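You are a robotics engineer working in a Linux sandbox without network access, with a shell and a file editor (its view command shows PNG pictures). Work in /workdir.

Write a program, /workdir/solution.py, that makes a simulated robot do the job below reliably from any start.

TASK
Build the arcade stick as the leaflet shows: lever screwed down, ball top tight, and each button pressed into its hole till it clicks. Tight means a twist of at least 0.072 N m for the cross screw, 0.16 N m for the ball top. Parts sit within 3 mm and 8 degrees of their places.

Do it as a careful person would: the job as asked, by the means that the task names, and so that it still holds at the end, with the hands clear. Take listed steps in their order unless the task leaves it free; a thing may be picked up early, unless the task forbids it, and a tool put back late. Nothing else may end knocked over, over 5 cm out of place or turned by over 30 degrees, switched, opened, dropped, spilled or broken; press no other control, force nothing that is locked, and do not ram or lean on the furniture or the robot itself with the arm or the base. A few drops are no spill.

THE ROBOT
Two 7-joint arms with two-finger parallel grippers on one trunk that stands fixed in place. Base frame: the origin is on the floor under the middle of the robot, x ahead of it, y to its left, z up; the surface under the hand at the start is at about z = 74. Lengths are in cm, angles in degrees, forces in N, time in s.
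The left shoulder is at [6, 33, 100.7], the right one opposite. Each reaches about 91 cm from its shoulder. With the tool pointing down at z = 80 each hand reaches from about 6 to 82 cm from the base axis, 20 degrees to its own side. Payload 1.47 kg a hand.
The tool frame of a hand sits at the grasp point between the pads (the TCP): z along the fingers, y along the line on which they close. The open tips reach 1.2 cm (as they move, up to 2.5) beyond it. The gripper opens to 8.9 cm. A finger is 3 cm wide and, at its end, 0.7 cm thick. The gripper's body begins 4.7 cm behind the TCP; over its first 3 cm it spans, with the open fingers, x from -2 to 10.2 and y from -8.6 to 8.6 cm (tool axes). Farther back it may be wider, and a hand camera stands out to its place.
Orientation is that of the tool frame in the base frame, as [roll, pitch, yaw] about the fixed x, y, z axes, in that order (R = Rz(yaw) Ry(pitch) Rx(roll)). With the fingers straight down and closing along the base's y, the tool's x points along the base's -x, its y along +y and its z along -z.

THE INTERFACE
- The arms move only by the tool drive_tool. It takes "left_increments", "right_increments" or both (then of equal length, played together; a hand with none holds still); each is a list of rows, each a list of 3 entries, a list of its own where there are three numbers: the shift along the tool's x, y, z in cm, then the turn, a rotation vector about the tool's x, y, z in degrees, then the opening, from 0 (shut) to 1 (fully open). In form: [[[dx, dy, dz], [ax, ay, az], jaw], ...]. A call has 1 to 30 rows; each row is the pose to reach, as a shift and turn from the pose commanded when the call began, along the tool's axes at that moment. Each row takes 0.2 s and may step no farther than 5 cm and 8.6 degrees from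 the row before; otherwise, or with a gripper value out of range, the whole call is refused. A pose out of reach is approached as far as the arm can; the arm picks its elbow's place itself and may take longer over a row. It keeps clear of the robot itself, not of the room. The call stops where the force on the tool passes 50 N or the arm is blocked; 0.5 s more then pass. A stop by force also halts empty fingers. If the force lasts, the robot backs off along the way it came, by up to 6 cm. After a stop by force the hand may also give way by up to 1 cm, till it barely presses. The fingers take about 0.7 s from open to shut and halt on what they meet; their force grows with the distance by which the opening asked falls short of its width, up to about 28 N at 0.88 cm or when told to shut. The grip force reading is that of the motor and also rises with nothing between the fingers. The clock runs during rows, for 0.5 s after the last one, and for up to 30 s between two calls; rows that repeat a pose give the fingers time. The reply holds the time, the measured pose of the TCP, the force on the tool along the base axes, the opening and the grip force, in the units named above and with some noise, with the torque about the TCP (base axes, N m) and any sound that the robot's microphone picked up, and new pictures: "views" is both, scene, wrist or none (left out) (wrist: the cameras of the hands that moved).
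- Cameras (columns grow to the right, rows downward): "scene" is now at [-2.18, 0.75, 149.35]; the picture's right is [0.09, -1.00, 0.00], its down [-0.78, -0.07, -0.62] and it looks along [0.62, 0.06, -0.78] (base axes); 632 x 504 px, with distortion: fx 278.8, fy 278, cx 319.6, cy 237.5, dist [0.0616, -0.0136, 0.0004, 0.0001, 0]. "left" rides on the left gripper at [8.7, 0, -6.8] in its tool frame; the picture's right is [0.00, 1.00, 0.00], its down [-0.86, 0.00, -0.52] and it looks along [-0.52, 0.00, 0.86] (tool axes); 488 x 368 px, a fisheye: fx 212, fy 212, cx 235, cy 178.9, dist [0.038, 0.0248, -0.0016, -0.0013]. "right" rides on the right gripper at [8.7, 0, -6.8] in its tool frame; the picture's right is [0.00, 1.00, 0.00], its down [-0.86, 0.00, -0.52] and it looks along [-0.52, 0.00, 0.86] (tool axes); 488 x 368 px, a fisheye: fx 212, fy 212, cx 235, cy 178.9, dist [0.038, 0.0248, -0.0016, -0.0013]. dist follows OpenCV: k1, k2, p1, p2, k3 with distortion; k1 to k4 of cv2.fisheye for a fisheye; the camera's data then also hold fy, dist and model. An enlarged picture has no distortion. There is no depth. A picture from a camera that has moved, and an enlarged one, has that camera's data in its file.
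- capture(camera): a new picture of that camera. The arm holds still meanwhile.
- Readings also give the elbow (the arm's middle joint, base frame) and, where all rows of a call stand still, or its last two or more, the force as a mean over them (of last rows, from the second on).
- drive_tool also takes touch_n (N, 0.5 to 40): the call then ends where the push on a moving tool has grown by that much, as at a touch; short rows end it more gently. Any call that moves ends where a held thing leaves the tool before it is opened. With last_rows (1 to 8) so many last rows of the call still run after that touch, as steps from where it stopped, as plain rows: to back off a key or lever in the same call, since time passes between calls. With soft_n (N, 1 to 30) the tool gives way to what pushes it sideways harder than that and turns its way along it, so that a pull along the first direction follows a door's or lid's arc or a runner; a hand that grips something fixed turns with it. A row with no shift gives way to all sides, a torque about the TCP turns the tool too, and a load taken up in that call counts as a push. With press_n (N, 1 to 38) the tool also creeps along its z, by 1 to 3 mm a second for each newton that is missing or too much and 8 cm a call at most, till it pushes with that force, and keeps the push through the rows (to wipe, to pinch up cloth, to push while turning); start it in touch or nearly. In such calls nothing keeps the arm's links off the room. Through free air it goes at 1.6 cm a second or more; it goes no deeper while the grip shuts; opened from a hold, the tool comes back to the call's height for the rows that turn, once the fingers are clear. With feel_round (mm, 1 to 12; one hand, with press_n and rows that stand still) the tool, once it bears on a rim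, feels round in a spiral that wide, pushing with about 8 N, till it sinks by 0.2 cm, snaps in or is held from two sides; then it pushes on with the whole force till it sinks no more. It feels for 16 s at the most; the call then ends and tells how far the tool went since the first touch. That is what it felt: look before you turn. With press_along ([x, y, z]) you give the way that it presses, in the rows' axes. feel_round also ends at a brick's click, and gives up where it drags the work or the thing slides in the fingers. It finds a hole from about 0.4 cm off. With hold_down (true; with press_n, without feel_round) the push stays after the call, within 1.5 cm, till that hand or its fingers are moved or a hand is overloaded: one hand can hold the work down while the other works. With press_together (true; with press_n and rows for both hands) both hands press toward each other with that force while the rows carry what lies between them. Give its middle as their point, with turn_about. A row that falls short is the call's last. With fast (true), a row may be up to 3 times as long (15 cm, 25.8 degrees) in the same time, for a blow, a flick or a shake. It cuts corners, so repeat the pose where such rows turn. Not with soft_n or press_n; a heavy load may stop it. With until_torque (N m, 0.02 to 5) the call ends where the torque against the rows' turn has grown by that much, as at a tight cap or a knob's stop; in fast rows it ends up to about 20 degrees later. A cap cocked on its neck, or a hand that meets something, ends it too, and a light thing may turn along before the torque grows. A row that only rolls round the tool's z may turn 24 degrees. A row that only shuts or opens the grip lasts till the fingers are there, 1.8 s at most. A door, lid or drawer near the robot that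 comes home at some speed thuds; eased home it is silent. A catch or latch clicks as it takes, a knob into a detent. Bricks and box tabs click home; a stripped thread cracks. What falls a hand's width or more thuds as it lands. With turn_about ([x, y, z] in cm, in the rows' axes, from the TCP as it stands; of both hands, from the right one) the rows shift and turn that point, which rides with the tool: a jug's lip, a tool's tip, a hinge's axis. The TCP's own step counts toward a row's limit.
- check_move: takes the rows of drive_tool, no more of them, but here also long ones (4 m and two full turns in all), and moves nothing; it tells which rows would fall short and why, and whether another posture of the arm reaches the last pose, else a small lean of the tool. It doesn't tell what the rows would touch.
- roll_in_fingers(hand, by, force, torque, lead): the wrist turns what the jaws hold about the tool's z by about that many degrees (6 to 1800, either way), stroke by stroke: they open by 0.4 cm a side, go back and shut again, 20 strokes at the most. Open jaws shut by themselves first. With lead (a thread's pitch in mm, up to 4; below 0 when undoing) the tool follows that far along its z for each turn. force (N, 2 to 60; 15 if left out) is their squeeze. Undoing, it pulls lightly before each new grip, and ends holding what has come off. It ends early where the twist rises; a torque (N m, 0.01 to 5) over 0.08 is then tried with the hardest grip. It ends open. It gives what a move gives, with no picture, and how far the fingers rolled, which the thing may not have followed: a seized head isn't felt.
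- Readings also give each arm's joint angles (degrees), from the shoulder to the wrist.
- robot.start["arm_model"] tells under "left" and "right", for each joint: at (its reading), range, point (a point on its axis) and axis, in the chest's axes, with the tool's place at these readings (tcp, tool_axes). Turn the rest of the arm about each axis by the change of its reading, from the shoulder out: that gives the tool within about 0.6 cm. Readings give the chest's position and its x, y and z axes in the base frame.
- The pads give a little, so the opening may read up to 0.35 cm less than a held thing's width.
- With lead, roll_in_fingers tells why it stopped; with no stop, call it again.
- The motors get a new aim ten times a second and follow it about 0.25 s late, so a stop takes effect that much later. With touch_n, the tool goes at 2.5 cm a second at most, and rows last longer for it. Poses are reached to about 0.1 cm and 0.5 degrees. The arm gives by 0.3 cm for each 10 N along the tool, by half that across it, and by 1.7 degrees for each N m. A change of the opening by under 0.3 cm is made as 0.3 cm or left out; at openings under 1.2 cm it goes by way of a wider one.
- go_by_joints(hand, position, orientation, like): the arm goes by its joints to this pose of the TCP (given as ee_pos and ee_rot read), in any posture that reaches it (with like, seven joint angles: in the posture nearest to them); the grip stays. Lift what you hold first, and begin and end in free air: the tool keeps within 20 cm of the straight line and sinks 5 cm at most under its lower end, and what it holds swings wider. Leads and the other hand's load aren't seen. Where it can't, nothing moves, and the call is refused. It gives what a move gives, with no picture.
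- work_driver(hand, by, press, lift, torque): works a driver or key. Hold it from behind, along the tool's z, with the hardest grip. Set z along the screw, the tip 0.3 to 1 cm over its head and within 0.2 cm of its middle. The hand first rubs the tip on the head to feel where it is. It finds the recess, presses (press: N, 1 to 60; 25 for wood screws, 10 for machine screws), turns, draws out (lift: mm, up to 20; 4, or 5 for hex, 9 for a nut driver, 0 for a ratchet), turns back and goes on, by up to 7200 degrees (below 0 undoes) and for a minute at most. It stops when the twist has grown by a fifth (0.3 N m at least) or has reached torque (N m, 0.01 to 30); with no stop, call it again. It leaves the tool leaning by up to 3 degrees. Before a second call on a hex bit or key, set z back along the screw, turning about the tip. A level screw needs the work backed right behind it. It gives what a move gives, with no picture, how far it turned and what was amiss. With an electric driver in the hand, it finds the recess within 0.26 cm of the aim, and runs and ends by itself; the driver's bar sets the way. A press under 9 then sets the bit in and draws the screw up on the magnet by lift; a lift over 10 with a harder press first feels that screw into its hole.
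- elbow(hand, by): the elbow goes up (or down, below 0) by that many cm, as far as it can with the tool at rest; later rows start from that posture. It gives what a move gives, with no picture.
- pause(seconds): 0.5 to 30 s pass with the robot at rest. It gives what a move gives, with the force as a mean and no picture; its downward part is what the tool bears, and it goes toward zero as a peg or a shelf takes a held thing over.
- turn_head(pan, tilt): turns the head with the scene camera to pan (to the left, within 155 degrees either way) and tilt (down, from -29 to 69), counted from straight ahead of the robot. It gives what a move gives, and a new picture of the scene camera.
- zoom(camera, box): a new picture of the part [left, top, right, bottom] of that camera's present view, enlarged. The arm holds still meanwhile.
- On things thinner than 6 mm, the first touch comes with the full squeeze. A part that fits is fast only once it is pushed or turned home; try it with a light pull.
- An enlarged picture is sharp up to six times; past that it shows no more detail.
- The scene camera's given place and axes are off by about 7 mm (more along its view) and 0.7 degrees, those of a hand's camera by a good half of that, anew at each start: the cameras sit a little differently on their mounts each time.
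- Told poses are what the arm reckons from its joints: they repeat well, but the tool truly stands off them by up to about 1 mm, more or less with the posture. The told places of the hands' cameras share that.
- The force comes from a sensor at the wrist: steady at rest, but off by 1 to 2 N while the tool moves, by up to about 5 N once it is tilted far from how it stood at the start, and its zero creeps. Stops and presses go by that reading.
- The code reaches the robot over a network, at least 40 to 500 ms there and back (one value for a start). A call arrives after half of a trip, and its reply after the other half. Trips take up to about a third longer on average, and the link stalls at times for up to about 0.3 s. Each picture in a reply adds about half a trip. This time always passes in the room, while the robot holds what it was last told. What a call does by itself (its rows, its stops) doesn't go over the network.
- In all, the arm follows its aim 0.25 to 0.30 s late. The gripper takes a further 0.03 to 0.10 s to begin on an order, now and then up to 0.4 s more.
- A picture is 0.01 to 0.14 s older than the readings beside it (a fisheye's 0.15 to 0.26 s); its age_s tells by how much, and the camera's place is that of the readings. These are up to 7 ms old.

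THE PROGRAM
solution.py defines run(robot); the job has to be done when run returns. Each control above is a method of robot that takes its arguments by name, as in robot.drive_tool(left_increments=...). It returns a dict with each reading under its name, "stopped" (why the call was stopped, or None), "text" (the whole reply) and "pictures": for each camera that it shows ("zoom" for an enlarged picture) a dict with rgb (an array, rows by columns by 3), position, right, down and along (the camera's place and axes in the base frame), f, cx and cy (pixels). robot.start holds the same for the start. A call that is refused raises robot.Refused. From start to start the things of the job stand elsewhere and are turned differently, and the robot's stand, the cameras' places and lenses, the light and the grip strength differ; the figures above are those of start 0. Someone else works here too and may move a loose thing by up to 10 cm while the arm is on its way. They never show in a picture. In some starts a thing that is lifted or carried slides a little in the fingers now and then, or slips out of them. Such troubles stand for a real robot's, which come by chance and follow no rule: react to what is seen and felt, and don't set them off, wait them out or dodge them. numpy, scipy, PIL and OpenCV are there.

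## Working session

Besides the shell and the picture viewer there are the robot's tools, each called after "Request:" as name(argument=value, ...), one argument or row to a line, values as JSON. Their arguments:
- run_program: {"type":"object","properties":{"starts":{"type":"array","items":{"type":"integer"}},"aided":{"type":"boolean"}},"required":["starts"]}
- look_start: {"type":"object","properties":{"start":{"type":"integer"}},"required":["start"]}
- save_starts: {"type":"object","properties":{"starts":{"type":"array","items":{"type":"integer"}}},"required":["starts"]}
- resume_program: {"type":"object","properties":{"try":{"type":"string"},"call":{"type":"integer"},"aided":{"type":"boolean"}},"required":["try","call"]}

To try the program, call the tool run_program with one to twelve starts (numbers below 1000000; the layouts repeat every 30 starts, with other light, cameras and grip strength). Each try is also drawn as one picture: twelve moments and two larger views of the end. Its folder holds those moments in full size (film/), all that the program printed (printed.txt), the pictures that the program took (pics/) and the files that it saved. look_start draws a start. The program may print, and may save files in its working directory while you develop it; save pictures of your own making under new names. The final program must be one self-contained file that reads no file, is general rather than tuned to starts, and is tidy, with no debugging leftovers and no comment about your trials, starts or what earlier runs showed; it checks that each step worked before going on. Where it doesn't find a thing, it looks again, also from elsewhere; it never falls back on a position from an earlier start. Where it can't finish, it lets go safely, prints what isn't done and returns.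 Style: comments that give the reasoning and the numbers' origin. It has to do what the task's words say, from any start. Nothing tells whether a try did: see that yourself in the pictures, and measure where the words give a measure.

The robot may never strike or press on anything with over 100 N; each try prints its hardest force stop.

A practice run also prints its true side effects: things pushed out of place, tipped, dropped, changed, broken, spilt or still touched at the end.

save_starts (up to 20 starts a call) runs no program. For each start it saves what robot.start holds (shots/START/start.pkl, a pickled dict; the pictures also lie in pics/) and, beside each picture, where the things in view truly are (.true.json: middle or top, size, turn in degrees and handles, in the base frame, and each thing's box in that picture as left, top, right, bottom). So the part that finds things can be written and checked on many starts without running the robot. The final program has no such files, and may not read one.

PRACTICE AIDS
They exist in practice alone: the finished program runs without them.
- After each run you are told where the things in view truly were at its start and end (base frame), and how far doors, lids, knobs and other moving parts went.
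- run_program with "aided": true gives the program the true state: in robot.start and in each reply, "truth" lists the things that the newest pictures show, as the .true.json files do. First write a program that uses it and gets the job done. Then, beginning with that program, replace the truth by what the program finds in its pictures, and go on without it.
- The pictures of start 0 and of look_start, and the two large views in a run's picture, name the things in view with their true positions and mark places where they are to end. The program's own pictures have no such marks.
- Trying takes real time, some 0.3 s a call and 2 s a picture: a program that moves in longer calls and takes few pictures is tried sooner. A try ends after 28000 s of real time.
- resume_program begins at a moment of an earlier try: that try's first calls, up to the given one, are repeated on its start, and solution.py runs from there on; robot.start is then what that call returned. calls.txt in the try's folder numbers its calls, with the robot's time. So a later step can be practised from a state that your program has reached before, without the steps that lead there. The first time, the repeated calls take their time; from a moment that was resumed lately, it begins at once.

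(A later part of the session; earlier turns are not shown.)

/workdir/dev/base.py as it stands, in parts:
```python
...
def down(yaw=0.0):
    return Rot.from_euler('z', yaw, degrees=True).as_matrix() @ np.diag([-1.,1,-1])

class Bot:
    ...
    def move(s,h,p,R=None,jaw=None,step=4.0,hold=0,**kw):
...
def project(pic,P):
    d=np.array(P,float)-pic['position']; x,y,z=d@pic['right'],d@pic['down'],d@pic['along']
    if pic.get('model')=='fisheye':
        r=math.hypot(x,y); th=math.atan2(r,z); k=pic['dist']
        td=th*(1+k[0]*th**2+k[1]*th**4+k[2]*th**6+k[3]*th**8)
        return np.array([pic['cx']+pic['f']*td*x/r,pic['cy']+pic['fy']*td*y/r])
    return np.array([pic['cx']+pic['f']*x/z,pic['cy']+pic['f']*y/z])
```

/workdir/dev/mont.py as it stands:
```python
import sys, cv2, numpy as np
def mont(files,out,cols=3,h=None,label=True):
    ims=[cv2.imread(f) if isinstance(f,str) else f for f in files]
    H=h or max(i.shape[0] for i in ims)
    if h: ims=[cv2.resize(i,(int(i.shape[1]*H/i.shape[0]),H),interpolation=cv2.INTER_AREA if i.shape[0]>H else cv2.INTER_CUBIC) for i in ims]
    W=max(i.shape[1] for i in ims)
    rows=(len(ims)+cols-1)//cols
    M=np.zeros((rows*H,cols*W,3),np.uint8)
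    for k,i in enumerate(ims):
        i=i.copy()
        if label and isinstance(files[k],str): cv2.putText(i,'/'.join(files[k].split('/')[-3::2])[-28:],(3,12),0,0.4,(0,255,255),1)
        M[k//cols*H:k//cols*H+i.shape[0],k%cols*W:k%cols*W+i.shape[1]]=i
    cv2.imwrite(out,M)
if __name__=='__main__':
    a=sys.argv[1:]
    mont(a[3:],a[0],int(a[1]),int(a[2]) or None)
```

View /tmp/a.png

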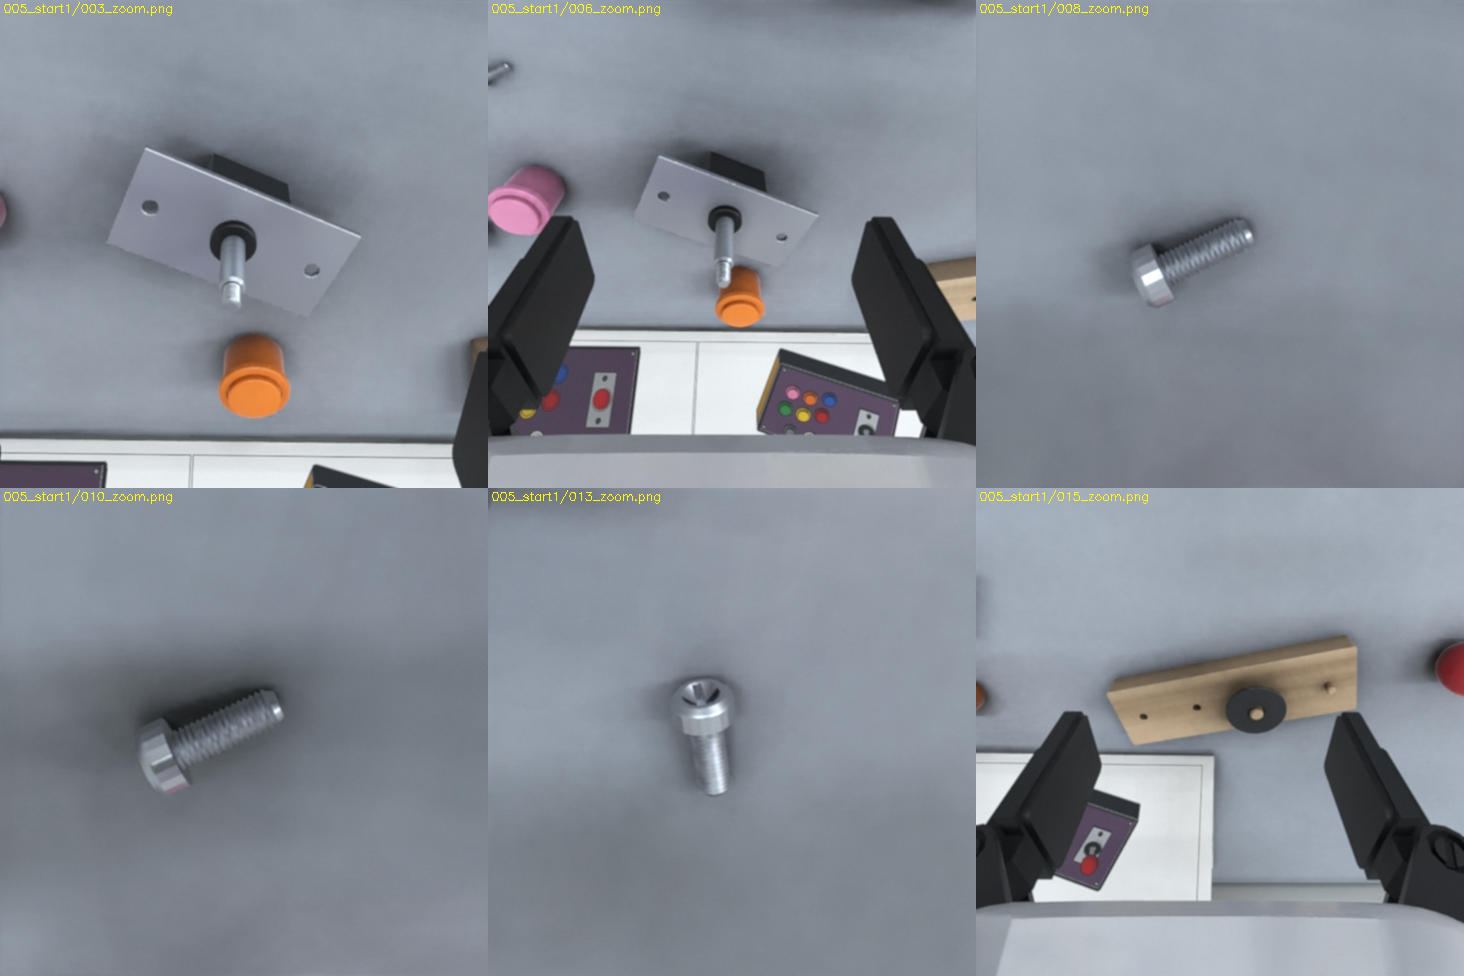

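```bash
cd /workdir; python3 dev/mont.py /tmp/c.png 3 400 $(ls runs/006_start0/pics/*scene.png | tail -1) $(ls runs/006_start0/pics/*zoom.png | head -2) $(ls runs/006_start2/pics/*scene.png | tail -1) $(ls runs/006_start2/pics/*zoom.png | head -2)
```

```text
(no output)
```

View /tmp/c.png

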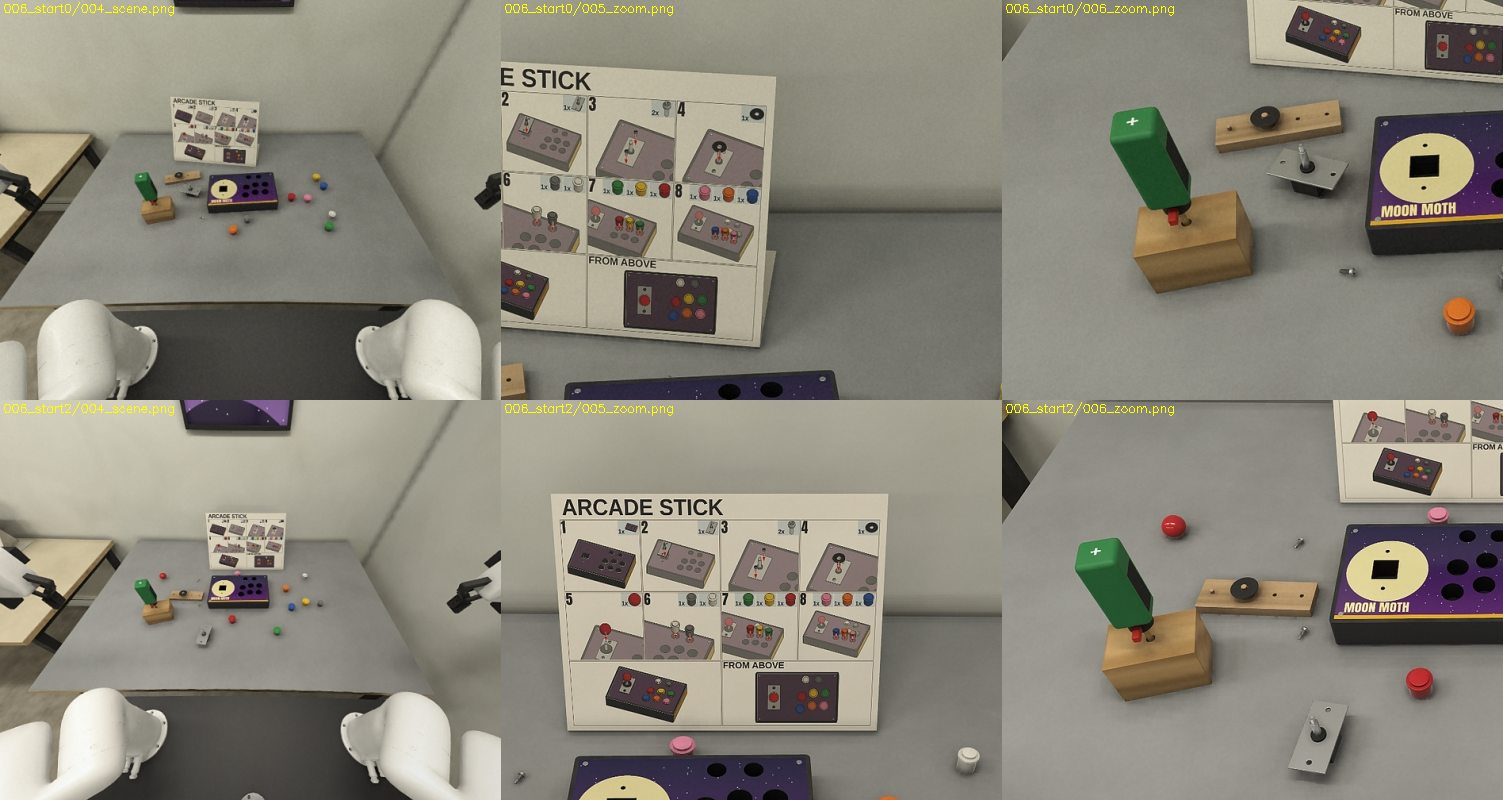

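```bash
cd /workdir; cat dev/base.py > solution.py; cat >> solution.py <<'EOF'
def zoom(robot,cam,pic,P,half):
    u=project(pic,P); H,W=pic['rgb'].shape[:2]
    return robot.zoom(camera=cam,box=[max(0,u[0]-half),max(0,u[1]-half),min(W,u[0]+half),min(H,u[1]+half)])
def run(robot):
    b=Bot(robot)
    b.move('right',[35,-25,105],down(0))
    b.move('left',[30,10,100],down(0))
    # finger tip offset against opening, by touch on the table
    for j in (1,0.6,0.4,0.25,0.1,0.0):
        b.move('left',[30,10,77.5],down(0),jaw=j,hold=4)
        r=b.move('left',[30,10,74.5],step=0.15,touch_n=2)
        r=robot.pause(seconds=0.5)
        print(j,r['left_width'],r['left_ee_pos'],r['left_force'],r['left_wrist_torque'])
    b.move('left',[38,8,100],down(0),jaw=0.1)
    # right camera looks level along +y at the left fingers
    Rr=Rot.from_euler('x',35,degrees=True).as_matrix()@down(90)
    r=b.move('right',[38,-6,95],Rr,views='wrist',hold=2)
    print(r['text'])
    pic=r['pictures']['right']
    out=[]
    out.append(zoom(robot,'right',pic,[38,8,101],45))
    out.append(zoom(robot,'right',pic,[38,8,108],110))
    b.move('left',[38,8,100],down(-90),jaw=0.1,hold=2)
    out.append(zoom(robot,'right',pic,[38,8,101],45))
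    out.append(zoom(robot,'right',pic,[38,8,108],110))
    b.move('left',[38,8,100],down(-90),jaw=0.5,hold=4)
    out.append(zoom(robot,'right',pic,[38,8,104],80))
    out.append(robot.capture(camera='scene'))
    pickle.dump(out,open('fingers.pkl','wb'))
EOF
```

```text
(no output)
```

Request:
run_program(
  starts=[12],
)

```text
start 12: the program ran to its end; ended at 49 s after 30 calls; force stops 0; side effects: none; picture: runs/007_start12/film.png
truly, at the start (base frame, cm): arcade stick case middle [62.5, -2.0, 76.6], turned -90.0 degrees; joystick lever middle [46.3, 18.8, 77.7], turned 116.0 degrees; dust washer middle [73.0, 25.5, 76.9], turned -94.0 degrees; ball top middle [69.1, 39.5, 75.7], turned -13.0 degrees; pink push button middle [46.9, -23.1, 75.6], turned -132.0 degrees; white push button middle [53.7, -38.2, 75.6], turned 47.0 degrees; green push button middle [73.6, -45.3, 75.6], turned -120.0 degrees; blue push button middle [69.0, -29.2, 75.6], turned -179.0 degrees; red push button middle [79.8, -22.4, 75.6], turned 118.0 degrees; grey push button middle [62.1, -30.6, 75.6], turned -119.0 degrees; orange push button middle [45.2, -6.4, 75.6], turned 18.0 degrees; yellow push button middle [53.1, -21.0, 75.6], turned 159.0 degrees; electric cross screwdriver middle [49.5, 33.2, 89.9], turned -83.0 degrees; way bar (green end pushed in: it drives in; red: o middle [49.0, 33.2, 84.8], slid to 0.5 (shut -0.5, open 0.5); electric cross screwdriver shaft middle [49.6, 33.2, 79.5], turned to -0.0 degrees (shut 0.0, open 360.0); tool block middle [49.6, 33.2, 77.5], turned -83.0 degrees
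truly, at the end (base frame, cm): arcade stick case middle [62.5, -2.0, 76.6], turned -90.0 degrees; joystick lever middle [46.3, 18.8, 77.7], turned 116.0 degrees; dust washer middle [73.0, 25.5, 76.9], turned -94.0 degrees; ball top middle [69.1, 39.5, 75.7], turned -13.0 degrees; pink push button middle [46.9, -23.1, 75.6], turned -132.0 degrees; white push button middle [53.7, -38.2, 75.6], turned 47.0 degrees; green push button middle [73.6, -45.3, 75.6], turned -120.0 degrees; blue push button middle [69.0, -29.2, 75.6], turned -179.0 degrees; red push button middle [79.8, -22.4, 75.6], turned 118.0 degrees; grey push button middle [62.1, -30.6, 75.6], turned -119.0 degrees; orange push button middle [45.2, -6.4, 75.6], turned 18.0 degrees; yellow push button middle [53.1, -21.0, 75.6], turned 159.0 degrees; electric cross screwdriver middle [49.5, 33.2, 89.9], turned -83.0 degrees; way bar (green end pushed in: it drives in; red: o middle [49.0, 33.2, 84.8], slid to 0.5 (shut -0.5, open 0.5); tool block middle [49.6, 33.2, 77.5], turned -83.0 degrees
truly, parts that move: way bar (green end pushed in: it drives in; red: o slides from -5 (shut) to 5 (open) mm: 5 at the start, 5 to 5 on the way, 5 at the end; electric cross screwdriver shaft turns from 0 (shut) to 360 (open) degrees: -0 at the start, -0 to -0 on the way, -0 at the end
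want [30.  10.  74.5] at [29.93, 9.95, 75.25]
1 8.88 [29.93, 9.95, 75.26] [0.3, 0.2, 0.0] [-0.03, 0.04, 0.01]
STOP left stopped in row 10 (left hand): the force on the tool changed by as much as was asked; the commanded pose now lies on the row's line, as far along as the tool got want [30.  10.  74.5] at [30.01, 9.94, 76.26]
0.6 5.29 [30.02, 10.06, 76.25] [0.2, 0.2, 0.2] [-0.02, 0.02, 0.0]
STOP left stopped in row 9 (left hand): the force on the tool changed by as much as was asked; the commanded pose now lies on the row's line, as far along as the tool got want [30.  10.  74.5] at [30.02, 10.05, 76.49]
0.4 3.59 [30.02, 10.04, 76.5] [0.1, 0.2, 0.0] [-0.03, 0.01, 0.0]
STOP left stopped in row 8 (left hand): the force on the tool changed by as much as was asked; the commanded pose now lies on the row's line, as far along as the tool got want [30.  10.  74.5] at [29.97, 9.99, 76.53]
0.25 2.18 [29.97, 9.99, 76.54] [0.0, 0.3, 0.2] [-0.03, 0.01, 0.01]
STOP left stopped in row 9 (left hand): the force on the tool changed by as much as was asked; the commanded pose now lies on the row's line, as far along as the tool got want [30.  10.  74.5] at [29.98, 10.07, 76.52]
0.1 0.81 [29.97, 10.06, 76.53] [0.1, 0.1, 0.1] [-0.01, 0.02, 0.01]
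STOP left stopped in row 9 (left hand): the force on the tool changed by as much as was asked; the commanded pose now lies on the row's line, as far along as the tool got want [30.  10.  74.5] at [30.02, 9.93, 76.46]
0.0 0.0 [30.01, 9.93, 76.46] [0.2, 0.4, 0.1] [-0.05, 0.03, 0.0]
STOP right None want [38 -6 95] at [37.63, -7.87, 96.11]
clock: 42.1
left_ee_pos: [38.08, 8.09, 100.0]
left_ee_rot: [180.0, 0.0, 179.9]
left_force: [0.2, 0.2, 0.0]
left_wrist_torque: [-0.02, 0.03, 0.01]
left_width: 1.0
left_finger_force: 0.0
left_joint angles: [8.1, -15.0, 27.0, 125.3, 7.3, 68.3, -148.4]
left_elbow: [2.61, 31.1, 130.21]
right_ee_pos: [37.63, -7.87, 96.11]
right_ee_rot: [177.1, 31.7, -100.5]
right_force: [0.1, -0.6, 0.0]
right_wrist_torque: [0.07, 0.01, 0.02]
right_width: 8.88
right_finger_force: 0.0
right_joint angles: [127.0, -115.5, -58.2, 142.6, -81.6, 97.3, -175.0]
right_elbow: [26.2, -52.39, 90.58]
right hand out of reach, approached as far as the arm can: row 11 (row 11: joint 2, 7 at its end (1 is at the shoulder); short by 0.3 cm and 2.0 degrees)
right joints allow a turn about the tool's z of: [360.0, 0.0]
chest position: [-0.0, -0.0, 100.72]
chest axes: [[1.0, 0.0, 0.0], [0.0, 1.0, 0.0], [0.0, 0.0, 1.0]]
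head pan, tilt: [1.5, 50.4]
```

```bash
cd /workdir; python3 dev/mont.py /tmp/d.png 3 0 $(ls runs/007_start12/pics/*zoom.png) $(ls runs/007_start12/pics/*scene.png | tail -1)
```

```text
(no output)
```

View /tmp/d.png

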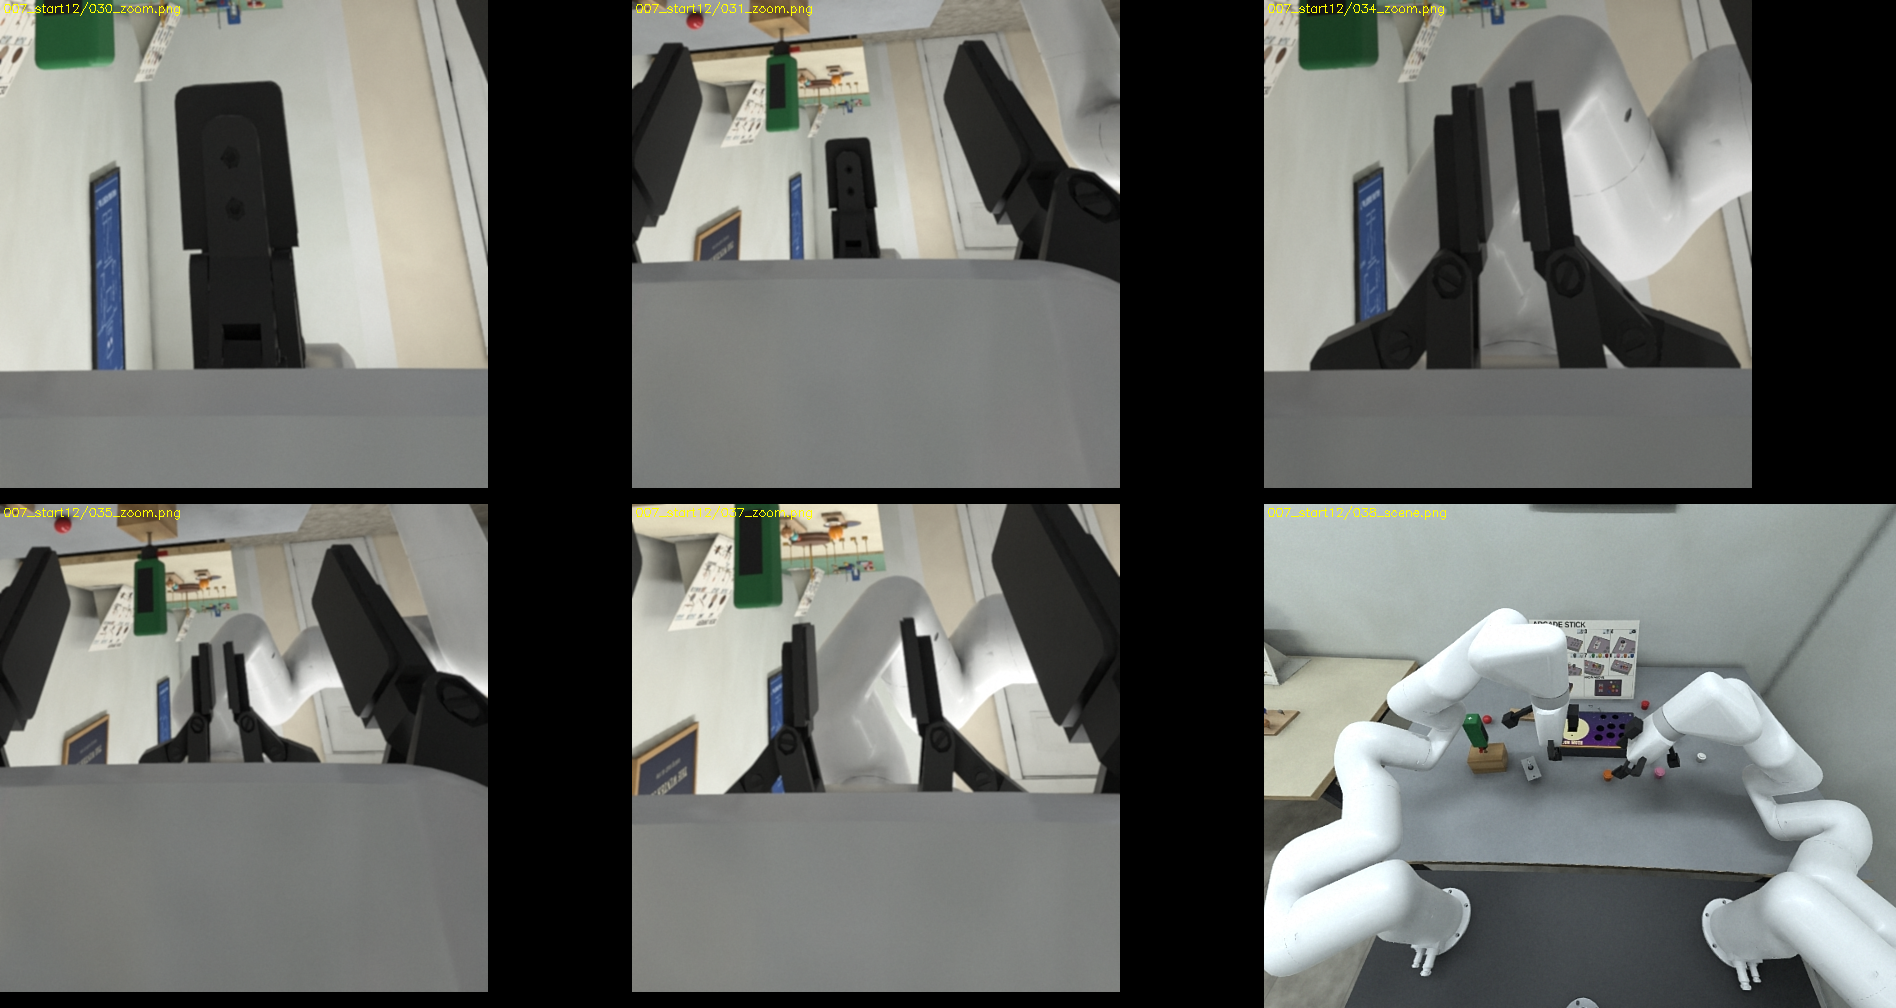

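```bash
cd /workdir
cat > dev/cam.py <<'EOF'
import numpy as np, cv2, json
def load(f):
    p=json.load(open(f.replace('.png','.json')))
    for k in ('position','right','down','along'): p[k]=np.array(p[k],float)
    p['rgb']=cv2.imread(f)[:,:,::-1].copy()
    return p
def project(pic,P):
    d=np.asarray(P,float)-pic['position']; x,y,z=d@pic['right'],d@pic['down'],d@pic['along']
    if pic.get('model')=='fisheye':
        r=np.hypot(x,y)+1e-9; th=np.arctan2(r,z); k=pic['dist']
        td=th*(1+k[0]*th**2+k[1]*th**4+k[2]*th**6+k[3]*th**8)
        return np.stack([pic['cx']+pic['f']*td*x/r,pic['cy']+pic['fy']*td*y/r],-1)
    x=x/z;y=y/z
    if pic.get('model')=='radial':
        k=pic['dist']; r2=x*x+y*y; g=1+k[0]*r2+k[1]*r2**2+k[4]*r2**3
        x,y=x*g+2*k[2]*x*y+k[3]*(r2+2*x*x), y*g+k[2]*(r2+2*y*y)+2*k[3]*x*y
    return np.stack([pic['cx']+pic['f']*x,pic['cy']+pic.get('fy',pic['f'])*y],-1)
def ortho(pic,c,yaw,z,w,h,s):
    a=np.radians(yaw); ex=np.array([np.cos(a),np.sin(a),0]); ey=np.array([-np.sin(a),np.cos(a),0])
    X,Y=np.meshgrid((np.arange(int(w*s))+.5)/s-w/2,h/2-(np.arange(int(h*s))+.5)/s)
    P=np.array([c[0],c[1],z])+X[...,None]*ex+Y[...,None]*ey
    u=project(pic,P).astype(np.float32)
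    return cv2.remap(pic['rgb'],u[...,0],u[...,1],cv2.INTER_CUBIC)
EOF
cd dev; python3 -c "
from cam import *
ims=[]
for f in ['../runs/004_start1/pics/008_zoom.png','../runs/005_start1/pics/024_zoom.png']:
    p=load(f); o=ortho(p,(48.1,11.7),-100,79.2,32,20,25)
    g=o.astype(int).sum(2)
    n,l,st,ce=cv2.connectedComponentsWithStats((o.max(2)<62).astype(np.uint8))
    for i in range(1,n):
        if 30<st[i,4]<9000: print(np.round([(ce[i,0]+.5)/25-16,10-(ce[i,1]+.5)/25],2),np.round(st[i,2:4]/25,2),round(2*np.sqrt(st[i,4]/np.pi)/25,2))
    ims.append(o); print()
cv2.imwrite('/tmp/e.png',np.hstack(ims)[:,:,::-1])
"
```

```text
[4.91 5.66] [29.32 17.68] 3.64
[12.6   8.98] [0.16 0.56] 0.31
[1.36 6.97] [2.56 2.6 ] 2.49
[5.92 7.03] [2.48 2.56] 2.5
[-10.7    5.97] [1.92 0.48] 0.46
[-6.97  5.49] [1.6 0.8] 0.41
[-5.37  4.31] [1.32 1.4 ] 0.41
[-9.84  3.89] [0.48 0.48] 0.48
[4.27 2.14] [3.08 3.16] 3.07
[8.53 2.19] [3.08 3.12] 3.07
[0.24 0.88] [3.08 3.08] 3.07
[-9.79  0.45] [3.52 3.48] 3.88
[12.74  0.72] [0.2  0.84] 0.39
[-15.92  -0.52] [0.2  0.56] 0.33
[ 8.19 -2.27] [3.04 3.04] 3.05
[ 3.93 -2.32] [3.08 3.08] 3.05
[-15.91  -1.38] [0.24 0.92] 0.39
[-15.89  -2.45] [0.28 1.  ] 0.46
[-0.3  -3.59] [3.08 3.04] 3.04
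[-9.74 -3.  ] [0.44 0.48] 0.48
[-15.91  -3.44] [0.2  0.52] 0.3
[-13.58  -8.28] [5.32 1.  ] 0.95
[-9.9  -8.31] [1.08 0.12] 0.31

[-5.43  9.37] [2.76 1.44] 1.94
[5.47 8.8 ] [1.92 0.16] 0.51
[3.31 6.52] [2.48 2.48] 2.47
[7.83 6.49] [2.52 2.52] 2.51
[6.1  1.71] [2.96 2.96] 2.95
[10.33  1.71] [2.96 2.88] 2.91
[2.11 0.51] [2.96 2.96] 2.96
[-7.81  0.21] [3.24 3.28] 3.65
[ 5.53 -2.46] [2.88 2.92] 2.31
[10.35 -2.45] [2.84 2.92] 2.01
[ 1.47 -3.89] [2.84 2.92] 2.89
[-7.81 -3.18] [0.32 0.36] 0.34
```

View /tmp/e.png

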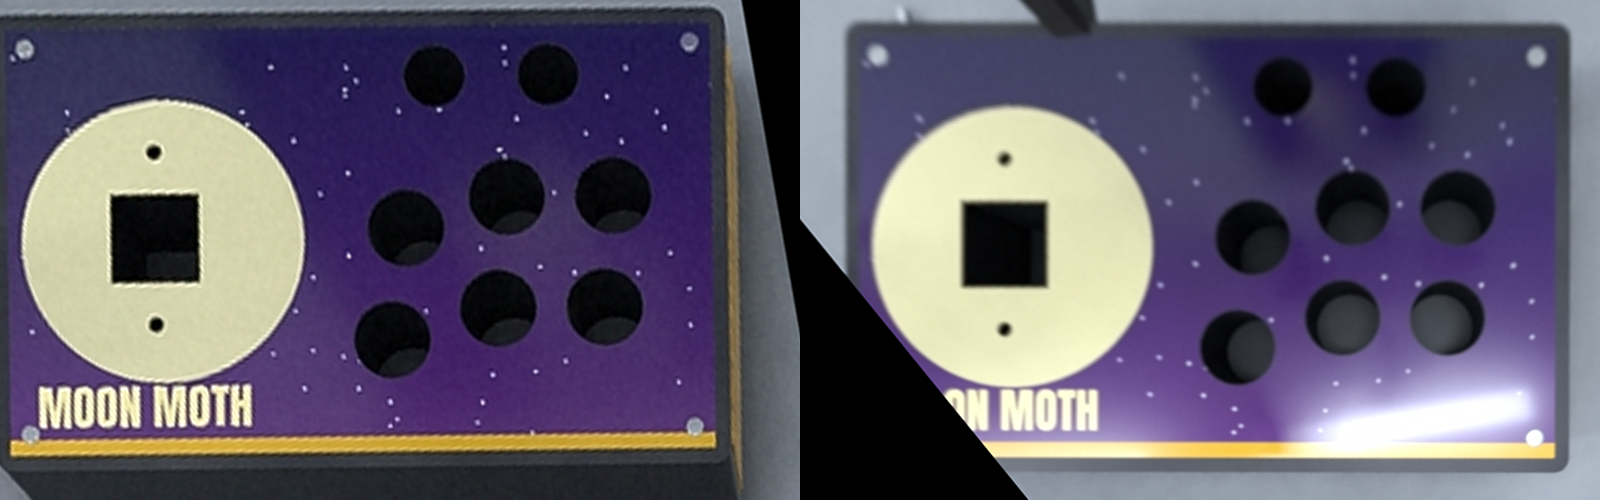

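```bash
cd /workdir/dev; cat > lay.py <<'EOF'
import json, numpy as np
def layout(i):
    T={}
    for c in ['scene','left','right']:
        for x in json.load(open(f'/workdir/shots/{i}/pics/000_{c}.true.json'))['things']: T[x['name']]=x
    return T
EOF
python3 -c "
from lay import *
import pickle
from scipy.spatial.transform import Rotation as Rot
L=np.array([6,33]);R=np.array([6,-33])
H=[(3.2,6.4),(7.7,6.4),(2.0,0.4),(6.0,1.6),(10.2,1.6),(1.4,-4.0),(5.6,-2.8),(9.8,-2.8)]
for i in range(30):
    T=layout(i); c=T['arcade stick case']; a=np.radians(c['yaw']); M=np.array([[np.cos(a),-np.sin(a)],[np.sin(a),np.cos(a)]]); C=np.array(c['centre'][:2])
    w=lambda p:C+M@np.array(p)
    d=lambda p,S:round(float(np.linalg.norm(np.array(p[:2])-S)))
    print(i,'lever at',np.round(w((-8,0))),'screwL',max(d(w((-8,s)),L) for s in(3.4,-3.4)),'screwR',max(d(w((-8,s)),R) for s in(3.4,-3.4)),'holesR',max(d(w(h),R) for h in H),'holesL',max(d(w(h),L) for h in H),'| lev',d(T['joystick lever']['centre'],L),'wash',d(T['dust washer']['centre'],L),'ball',d(T['ball top']['centre'],L),'drv',d(T['electric cross screwdriver']['centre'],L),'btn',max(min(d(x['centre'],L),d(x['centre'],R)) for n,x in T.items() if 'button' in n))
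s0=pickle.load(open('../shots/0/start.pkl','rb'))
def fk(m,q):
    Rm=np.eye(3);t=np.zeros(3)
    for p,ax,a0,a in zip(m['point'],m['axis'],m['at'],q):
        r=Rot.from_rotvec(np.array(ax)/np.linalg.norm(ax)*(a-a0),degrees=True).as_matrix()
        t=t+Rm@(np.array(p)-r@np.array(p)); Rm=Rm@r
    return Rm@np.array(m['tcp'])+t, Rm@np.array(m['tool_axes']).T
for i in (1,5,22):
    s=pickle.load(open(f'../shots/{i}/start.pkl','rb'))
    for h in ('left','right'):
        p,Rm=fk(s0['arm_model'][h],s[h+'_joint angles']); print(h,np.round(p+s0['chest position'],2),s[h+'_ee_pos'],np.round(Rot.from_matrix(Rm).as_euler('xyz',degrees=True),1),s[h+'_joint angles'])
for h in ('left','right'):
    m=s0['arm_model'][h]; Rm=np.eye(3);t=np.zeros(3)
    for p,ax,a0 in zip(m['point'],m['axis'],m['at']):
        print(np.round(Rm@p+t,2),np.round(Rm@ax,3))
        r=Rot.from_rotvec(np.array(ax)/np.linalg.norm(ax)*(-a0),degrees=True).as_matrix()
        t=t+Rm@(np.array(p)-r@np.array(p)); Rm=Rm@r
    print(np.round(fk(m,np.zeros(7))[0],2),np.round(fk(m,np.zeros(7))[1],3).tolist())
"
```

```text
0 lever at [61. 14.] screwL 61 screwR 75 holesR 72 holesL 71 | lev 57 wash 66 ball 60 drv 46 btn 65
1 lever at [49. 20.] screwL 49 screwR 70 holesR 63 holesL 56 | lev 67 wash 72 ball 71 drv 41 btn 76
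2 lever at [62. 16.] screwL 62 screwR 77 holesR 73 holesL 71 | lev 34 wash 55 ball 70 drv 44 btn 74
3 lever at [62. 11.] screwL 64 screwR 74 holesR 71 holesL 73 | lev 44 wash 60 ball 48 drv 49 btn 76
4 lever at [ 61. -12.] screwL 74 screwR 61 holesR 53 holesL 67 | lev 57 wash 65 ball 72 drv 42 btn 70
5 lever at [66. -2.] screwL 73 screwR 68 holesR 58 holesL 71 | lev 54 wash 63 ball 72 drv 51 btn 83
6 lever at [ 52. -10.] screwL 65 screwR 55 holesR 64 holesL 60 | lev 54 wash 68 ball 72 drv 42 btn 70
7 lever at [60. -0.] screwL 66 screwR 66 holesR 64 holesL 77 | lev 43 wash 66 ball 73 drv 50 btn 68
8 lever at [64. -9.] screwL 73 screwR 64 holesR 55 holesL 68 | lev 50 wash 66 ball 69 drv 50 btn 68
9 lever at [56. -5.] screwL 66 screwR 59 holesR 51 holesL 60 | lev 78 wash 67 ball 59 drv 51 btn 69
10 lever at [56.  2.] screwL 62 screwR 63 holesR 56 holesL 70 | lev 49 wash 71 ball 69 drv 45 btn 67
11 lever at [71. -5.] screwL 79 screwR 74 holesR 82 holesL 75 | lev 58 wash 63 ball 73 drv 49 btn 74
12 lever at [62.  6.] screwL 66 screwR 71 holesR 69 holesL 76 | lev 43 wash 67 ball 63 drv 44 btn 75
13 lever at [63.  6.] screwL 66 screwR 72 holesR 69 holesL 76 | lev 40 wash 65 ball 71 drv 48 btn 72
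14 lever at [63. 26.] screwL 61 screwR 84 holesR 79 holesL 68 | lev 44 wash 65 ball 71 drv 50 btn 81
15 lever at [ 69. -12.] screwL 80 screwR 70 holesR 76 holesL 76 | lev 48 wash 69 ball 69 drv 48 btn 68
16 lever at [62.  6.] screwL 66 screwR 71 holesR 69 holesL 76 | lev 51 wash 76 ball 67 drv 51 btn 76
17 lever at [68. 21.] screwL 66 screwR 84 holesR 80 holesL 73 | lev 46 wash 69 ball 76 drv 60 btn 82
18 lever at [61. 17.] screwL 61 screwR 77 holesR 73 holesL 70 | lev 42 wash 62 ball 71 drv 38 btn 76
19 lever at [44.  2.] screwL 51 screwR 54 holesR 68 holesL 66 | lev 43 wash 68 ball 53 drv 52 btn 73
20 lever at [42.  4.] screwL 49 screwR 54 holesR 68 holesL 62 | lev 52 wash 69 ball 67 drv 48 btn 72
21 lever at [61.  6.] screwL 64 screwR 70 holesR 68 holesL 75 | lev 76 wash 65 ball 60 drv 50 btn 77
22 lever at [67.  7.] screwL 68 screwR 75 holesR 68 holesL 60 | lev 59 wash 69 ball 68 drv 51 btn 78
23 lever at [42. -1.] screwL 52 screwR 50 holesR 64 holesL 64 | lev 49 wash 63 ball 66 drv 53 btn 82
24 lever at [59. -0.] screwL 66 screwR 65 holesR 77 holesL 63 | lev 54 wash 64 ball 70 drv 41 btn 76
25 lever at [58.  8.] screwL 60 screwR 67 holesR 59 holesL 56 | lev 54 wash 69 ball 65 drv 39 btn 81
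26 lever at [59.  9.] screwL 58 screwR 70 holesR 66 holesL 48 | lev 50 wash 69 ball 73 drv 48 btn 73
27 lever at [46.  3.] screwL 51 screwR 57 holesR 69 holesL 68 | lev 80 wash 59 ball 64 drv 41 btn 76
28 lever at [60. -2.] screwL 67 screwR 64 holesR 80 holesL 81 | lev 67 wash 75 ball 56 drv 58 btn 79
29 lever at [59. 11.] screwL 59 screwR 71 holesR 85 holesL 75 | lev 57 wash 66 ball 65 drv 51 btn 73
left [ 43.12  16.76 100.71] [43.1, 16.8, 100.73] [180.    0.  179.9] [39.2, -14.2, -14.1, 124.7, -3.7, 69.1, -153.3]
right [ 42.23 -18.88 102.59] [42.23, -18.94, 102.54] [ 180.     0.  -179.9] [81.1, -29.0, -49.1, 124.0, -22.1, 76.9, -139.0]
left [ 45.48   8.49 104.35] [45.47, 8.47, 104.33] [180.    0.  179.9] [28.9, -2.9, 2.9, 107.6, 0.1, 75.3, -148.3]
right [ 38.15 -26.11 110.42] [38.17, -26.14, 110.45] [ 180.    -0.  -179.9] [75.0, -43.0, -40.0, 119.4, -26.1, 95.5, -139.3]
left [ 45.75  65.96 105.74] [45.72, 65.94, 105.71] [-180.    0. -180.] [-26.7, 7.5, -14.1, 93.3, 1.9, 79.4, 139.0]
right [ 40.28 -22.86 105.74] [40.25, -22.86, 105.73] [180.   -0.  179.9] [76.9, -37.3, -44.5, 123.8, -25.2, 85.2, -138.8]
[ 6. 33.  0.] [ 0.  0. -1.]
[ 6. 33.  0.] [0. 1. 0.]
[ 6.01 32.99 29.3 ] [-0.  0. -1.]
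[11.26 33.   29.3 ] [-0.  1.  0.]
[ 3.52 33.   63.55] [-0.  0. -1.]
[ 3.52 33.   63.55] [-0.  1.  0.]
[-4.08 33.   73.25] [-0.  0. -1.]
[-4.08 33.   88.23] [[-1.0, 0.0, 0.0], [-0.0, -1.0, -0.0], [0.0, -0.0, 1.0]]
[  6. -33.   0.] [0. 0. 1.]
[  6. -33.   0.] [-0.  1.  0.]
[  6.01 -33.    29.29] [0. 0. 1.]
[ 11.25 -33.    29.3 ] [-0.  1.  0.]
[  3.51 -33.01  63.56] [ 0. -0.  1.]
[  3.51 -33.01  63.56] [-0.  1.  0.]
[ -4.09 -33.01  73.25] [ 0. -0.  1.]
[ -4.09 -33.01  88.23] [[-1.0, 0.0, 0.0], [-0.0, -1.0, -0.0], [0.0, -0.0, 1.0]]
```

```bash
cd /workdir
cat > dev/kin.py <<'EOF'
import numpy as np
from scipy.spatial.transform import Rotation as Rot
class Arm:
    def __init__(s, model, chest):
        s.lo,s.hi=np.array(model['range']).T
        R,t=np.eye(3),np.zeros(3); s.pt=[];s.ax=[]
        for p,a,q in zip(model['point'],model['axis'],model['at']):
            p=np.array(p);a=np.array(a)/np.linalg.norm(a)
            s.pt.append(R@p+t+chest); s.ax.append(R@a)
            r=Rot.from_rotvec(-q*a,degrees=True).as_matrix()
            t=t+R@(p-r@p);R=R@r
        s.tcp=R@np.array(model['tcp'])+t+chest
        s.tool=Rot.from_matrix(R@np.array(model['tool_axes']).T).as_matrix()
        s.pt=np.array(s.pt);s.ax=np.array(s.ax)
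        s.K=np.array([np.cross(np.eye(3),a) for a in s.ax])
    def frames(s,q):
        q=np.radians(np.atleast_2d(q)); n=len(q)
        R=np.broadcast_to(np.eye(3),(n,3,3)); t=np.zeros((n,3)); Rs=[];ts=[]
        for j in range(7):
            K=s.K[j]; r=np.eye(3)+np.sin(q[:,j])[:,None,None]*K+(1-np.cos(q[:,j]))[:,None,None]*(K@K)
            t=t+np.einsum('nij,nj->ni',R,s.pt[j]-r@s.pt[j]); R=R@r
            Rs.append(R);ts.append(t)
        return np.stack(Rs,1),np.stack(ts,1)
    def fk(s,q):
        R,t=s.frames(q)
        return R[:,6]@s.tcp+t[:,6],R[:,6]@s.tool
    def ik(s,q,p,Rt,iters=30):
        q=np.array(np.atleast_2d(q),float)
        for _ in range(iters):
            R,t=s.frames(q); P=R[:,6]@s.tcp+t[:,6]
            ax=np.einsum('njab,jb->nja',R,s.ax); pt=np.einsum('njab,jb->nja',R,s.pt)+t
            J=np.concatenate([np.cross(ax,P[:,None]-pt),20*ax],2)
            e=np.concatenate([p-P,20*Rot.from_matrix(Rt@(R[:,6]@s.tool).transpose(0,2,1)).as_rotvec()],1)
            dq=np.degrees(J@np.linalg.solve(J.transpose(0,2,1)@J+np.eye(6),e[...,None]))[...,0]
            dq*=np.minimum(1,15/(np.abs(dq).max(1,keepdims=True)+1e-9))
            q=np.clip(q+dq,s.lo,s.hi)
        return q,np.linalg.norm(e,axis=1)
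EOF
cat dev/base.py dev/kin.py > solution.py; cat >> solution.py <<'EOF'
def run(robot):
    b=Bot(robot); st=robot.start; np.set_printoptions(precision=1,suppress=True,linewidth=150)
    A={h:Arm(st['arm_model'][h],np.array(st['chest position'])) for h in('left','right')}
    log=[]
    def Q(h): return np.array(b.last[h+'_joint angles'])
    def jgo(h,p,R,yaw):
        sh=A[h].pt[0]; az=np.degrees(np.arctan2(p[1]-sh[1],p[0]-sh[0])); sg=-1 if h=='left' else 1
        seed=[sg*az,0,0,100,0,80,-sg*((yaw-az)%360-180)]
        q,e=A[h].ik(seed,np.array(p),R); q=q[0]
        t0=b.last['clock']
        try: b.last=robot.go_by_joints(hand=h,position=list(map(float,p)),orientation=list(Rot.from_matrix(R).as_euler('xyz',degrees=True)),like=list(q))
        except robot.Refused as x: print('refused',x); return
        b.cmd[h]=(np.array(p,float),R)
        print('J',h,q,e,Q(h),b.last[h+'_ee_pos'],round(b.last['clock']-t0,1),b.last['stopped'])
    def cgo(h,p,R):
        q=Q(h); p0,R0=b.cmd[h]; rv=Rot.from_matrix(R0.T@R).as_rotvec()
        for f in np.linspace(0,1,20): q=A[h].ik(q,p0+f*(np.array(p)-p0),R0@Rot.from_rotvec(rv*f).as_matrix(),3)[0][0]
        b.move(h,p,R); print('C',h,q,Q(h),b.last[h+'_ee_pos'])
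    def snap():
        r=robot.capture(camera='scene'); log.append(r)
    b.move('right',[35,-40,108],down(0))
    b.move('left',[40,10,106],down(0))
    jgo('left',[45,10,105],down(150),150); snap()
    cgo('left',[60,10,100],down(150))
    cgo('left',[60,-10,95],down(150)); snap()
    cgo('left',[35,-5,90],down(60)); 
    cgo('left',[35,0,80],down(60)); snap()
    cgo('left',[35,0,105],down(200))
    T=Rot.from_euler('y',-30,degrees=True).as_matrix()
    jgo('left',[72,5,95],T@down(180),180); snap()
    cgo('left',[80,5,88],T@down(180)); snap()
    cgo('left',[60,5,105],T@down(180))
    jgo('left',[40,55,108],down(180),180)
    jgo('right',[55,-10,100],down(-150),-150); snap()
    cgo('right',[60,10,90],down(-150)); snap()
    p=np.array([60,10,90.])
    for d in ([.03,0,0],[.03,0,0],[.03,0,0],[.05,0,0],[-.03,0,0],[-.03,0,0],[-.05,0,0],[0,.03,0],[0,.03,0],[0,.05,0],[0,-.03,0],[0,-.03,0],[0,-.05,0],[0,0,-.1],[0,0,-.3],[0,0,0]):
        p=p+d; b.move('right',p); print(np.round(np.array(b.last['right_ee_pos'])-[60,10,90],2).tolist(),np.round(p-[60,10,90],2).tolist(),b.last['right_ee_rot'])
    print(b.last['text'][-500:])
    pickle.dump((st['arm_model'],log),open('log.pkl','wb'))
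EOF
```

```text
(no output)
```

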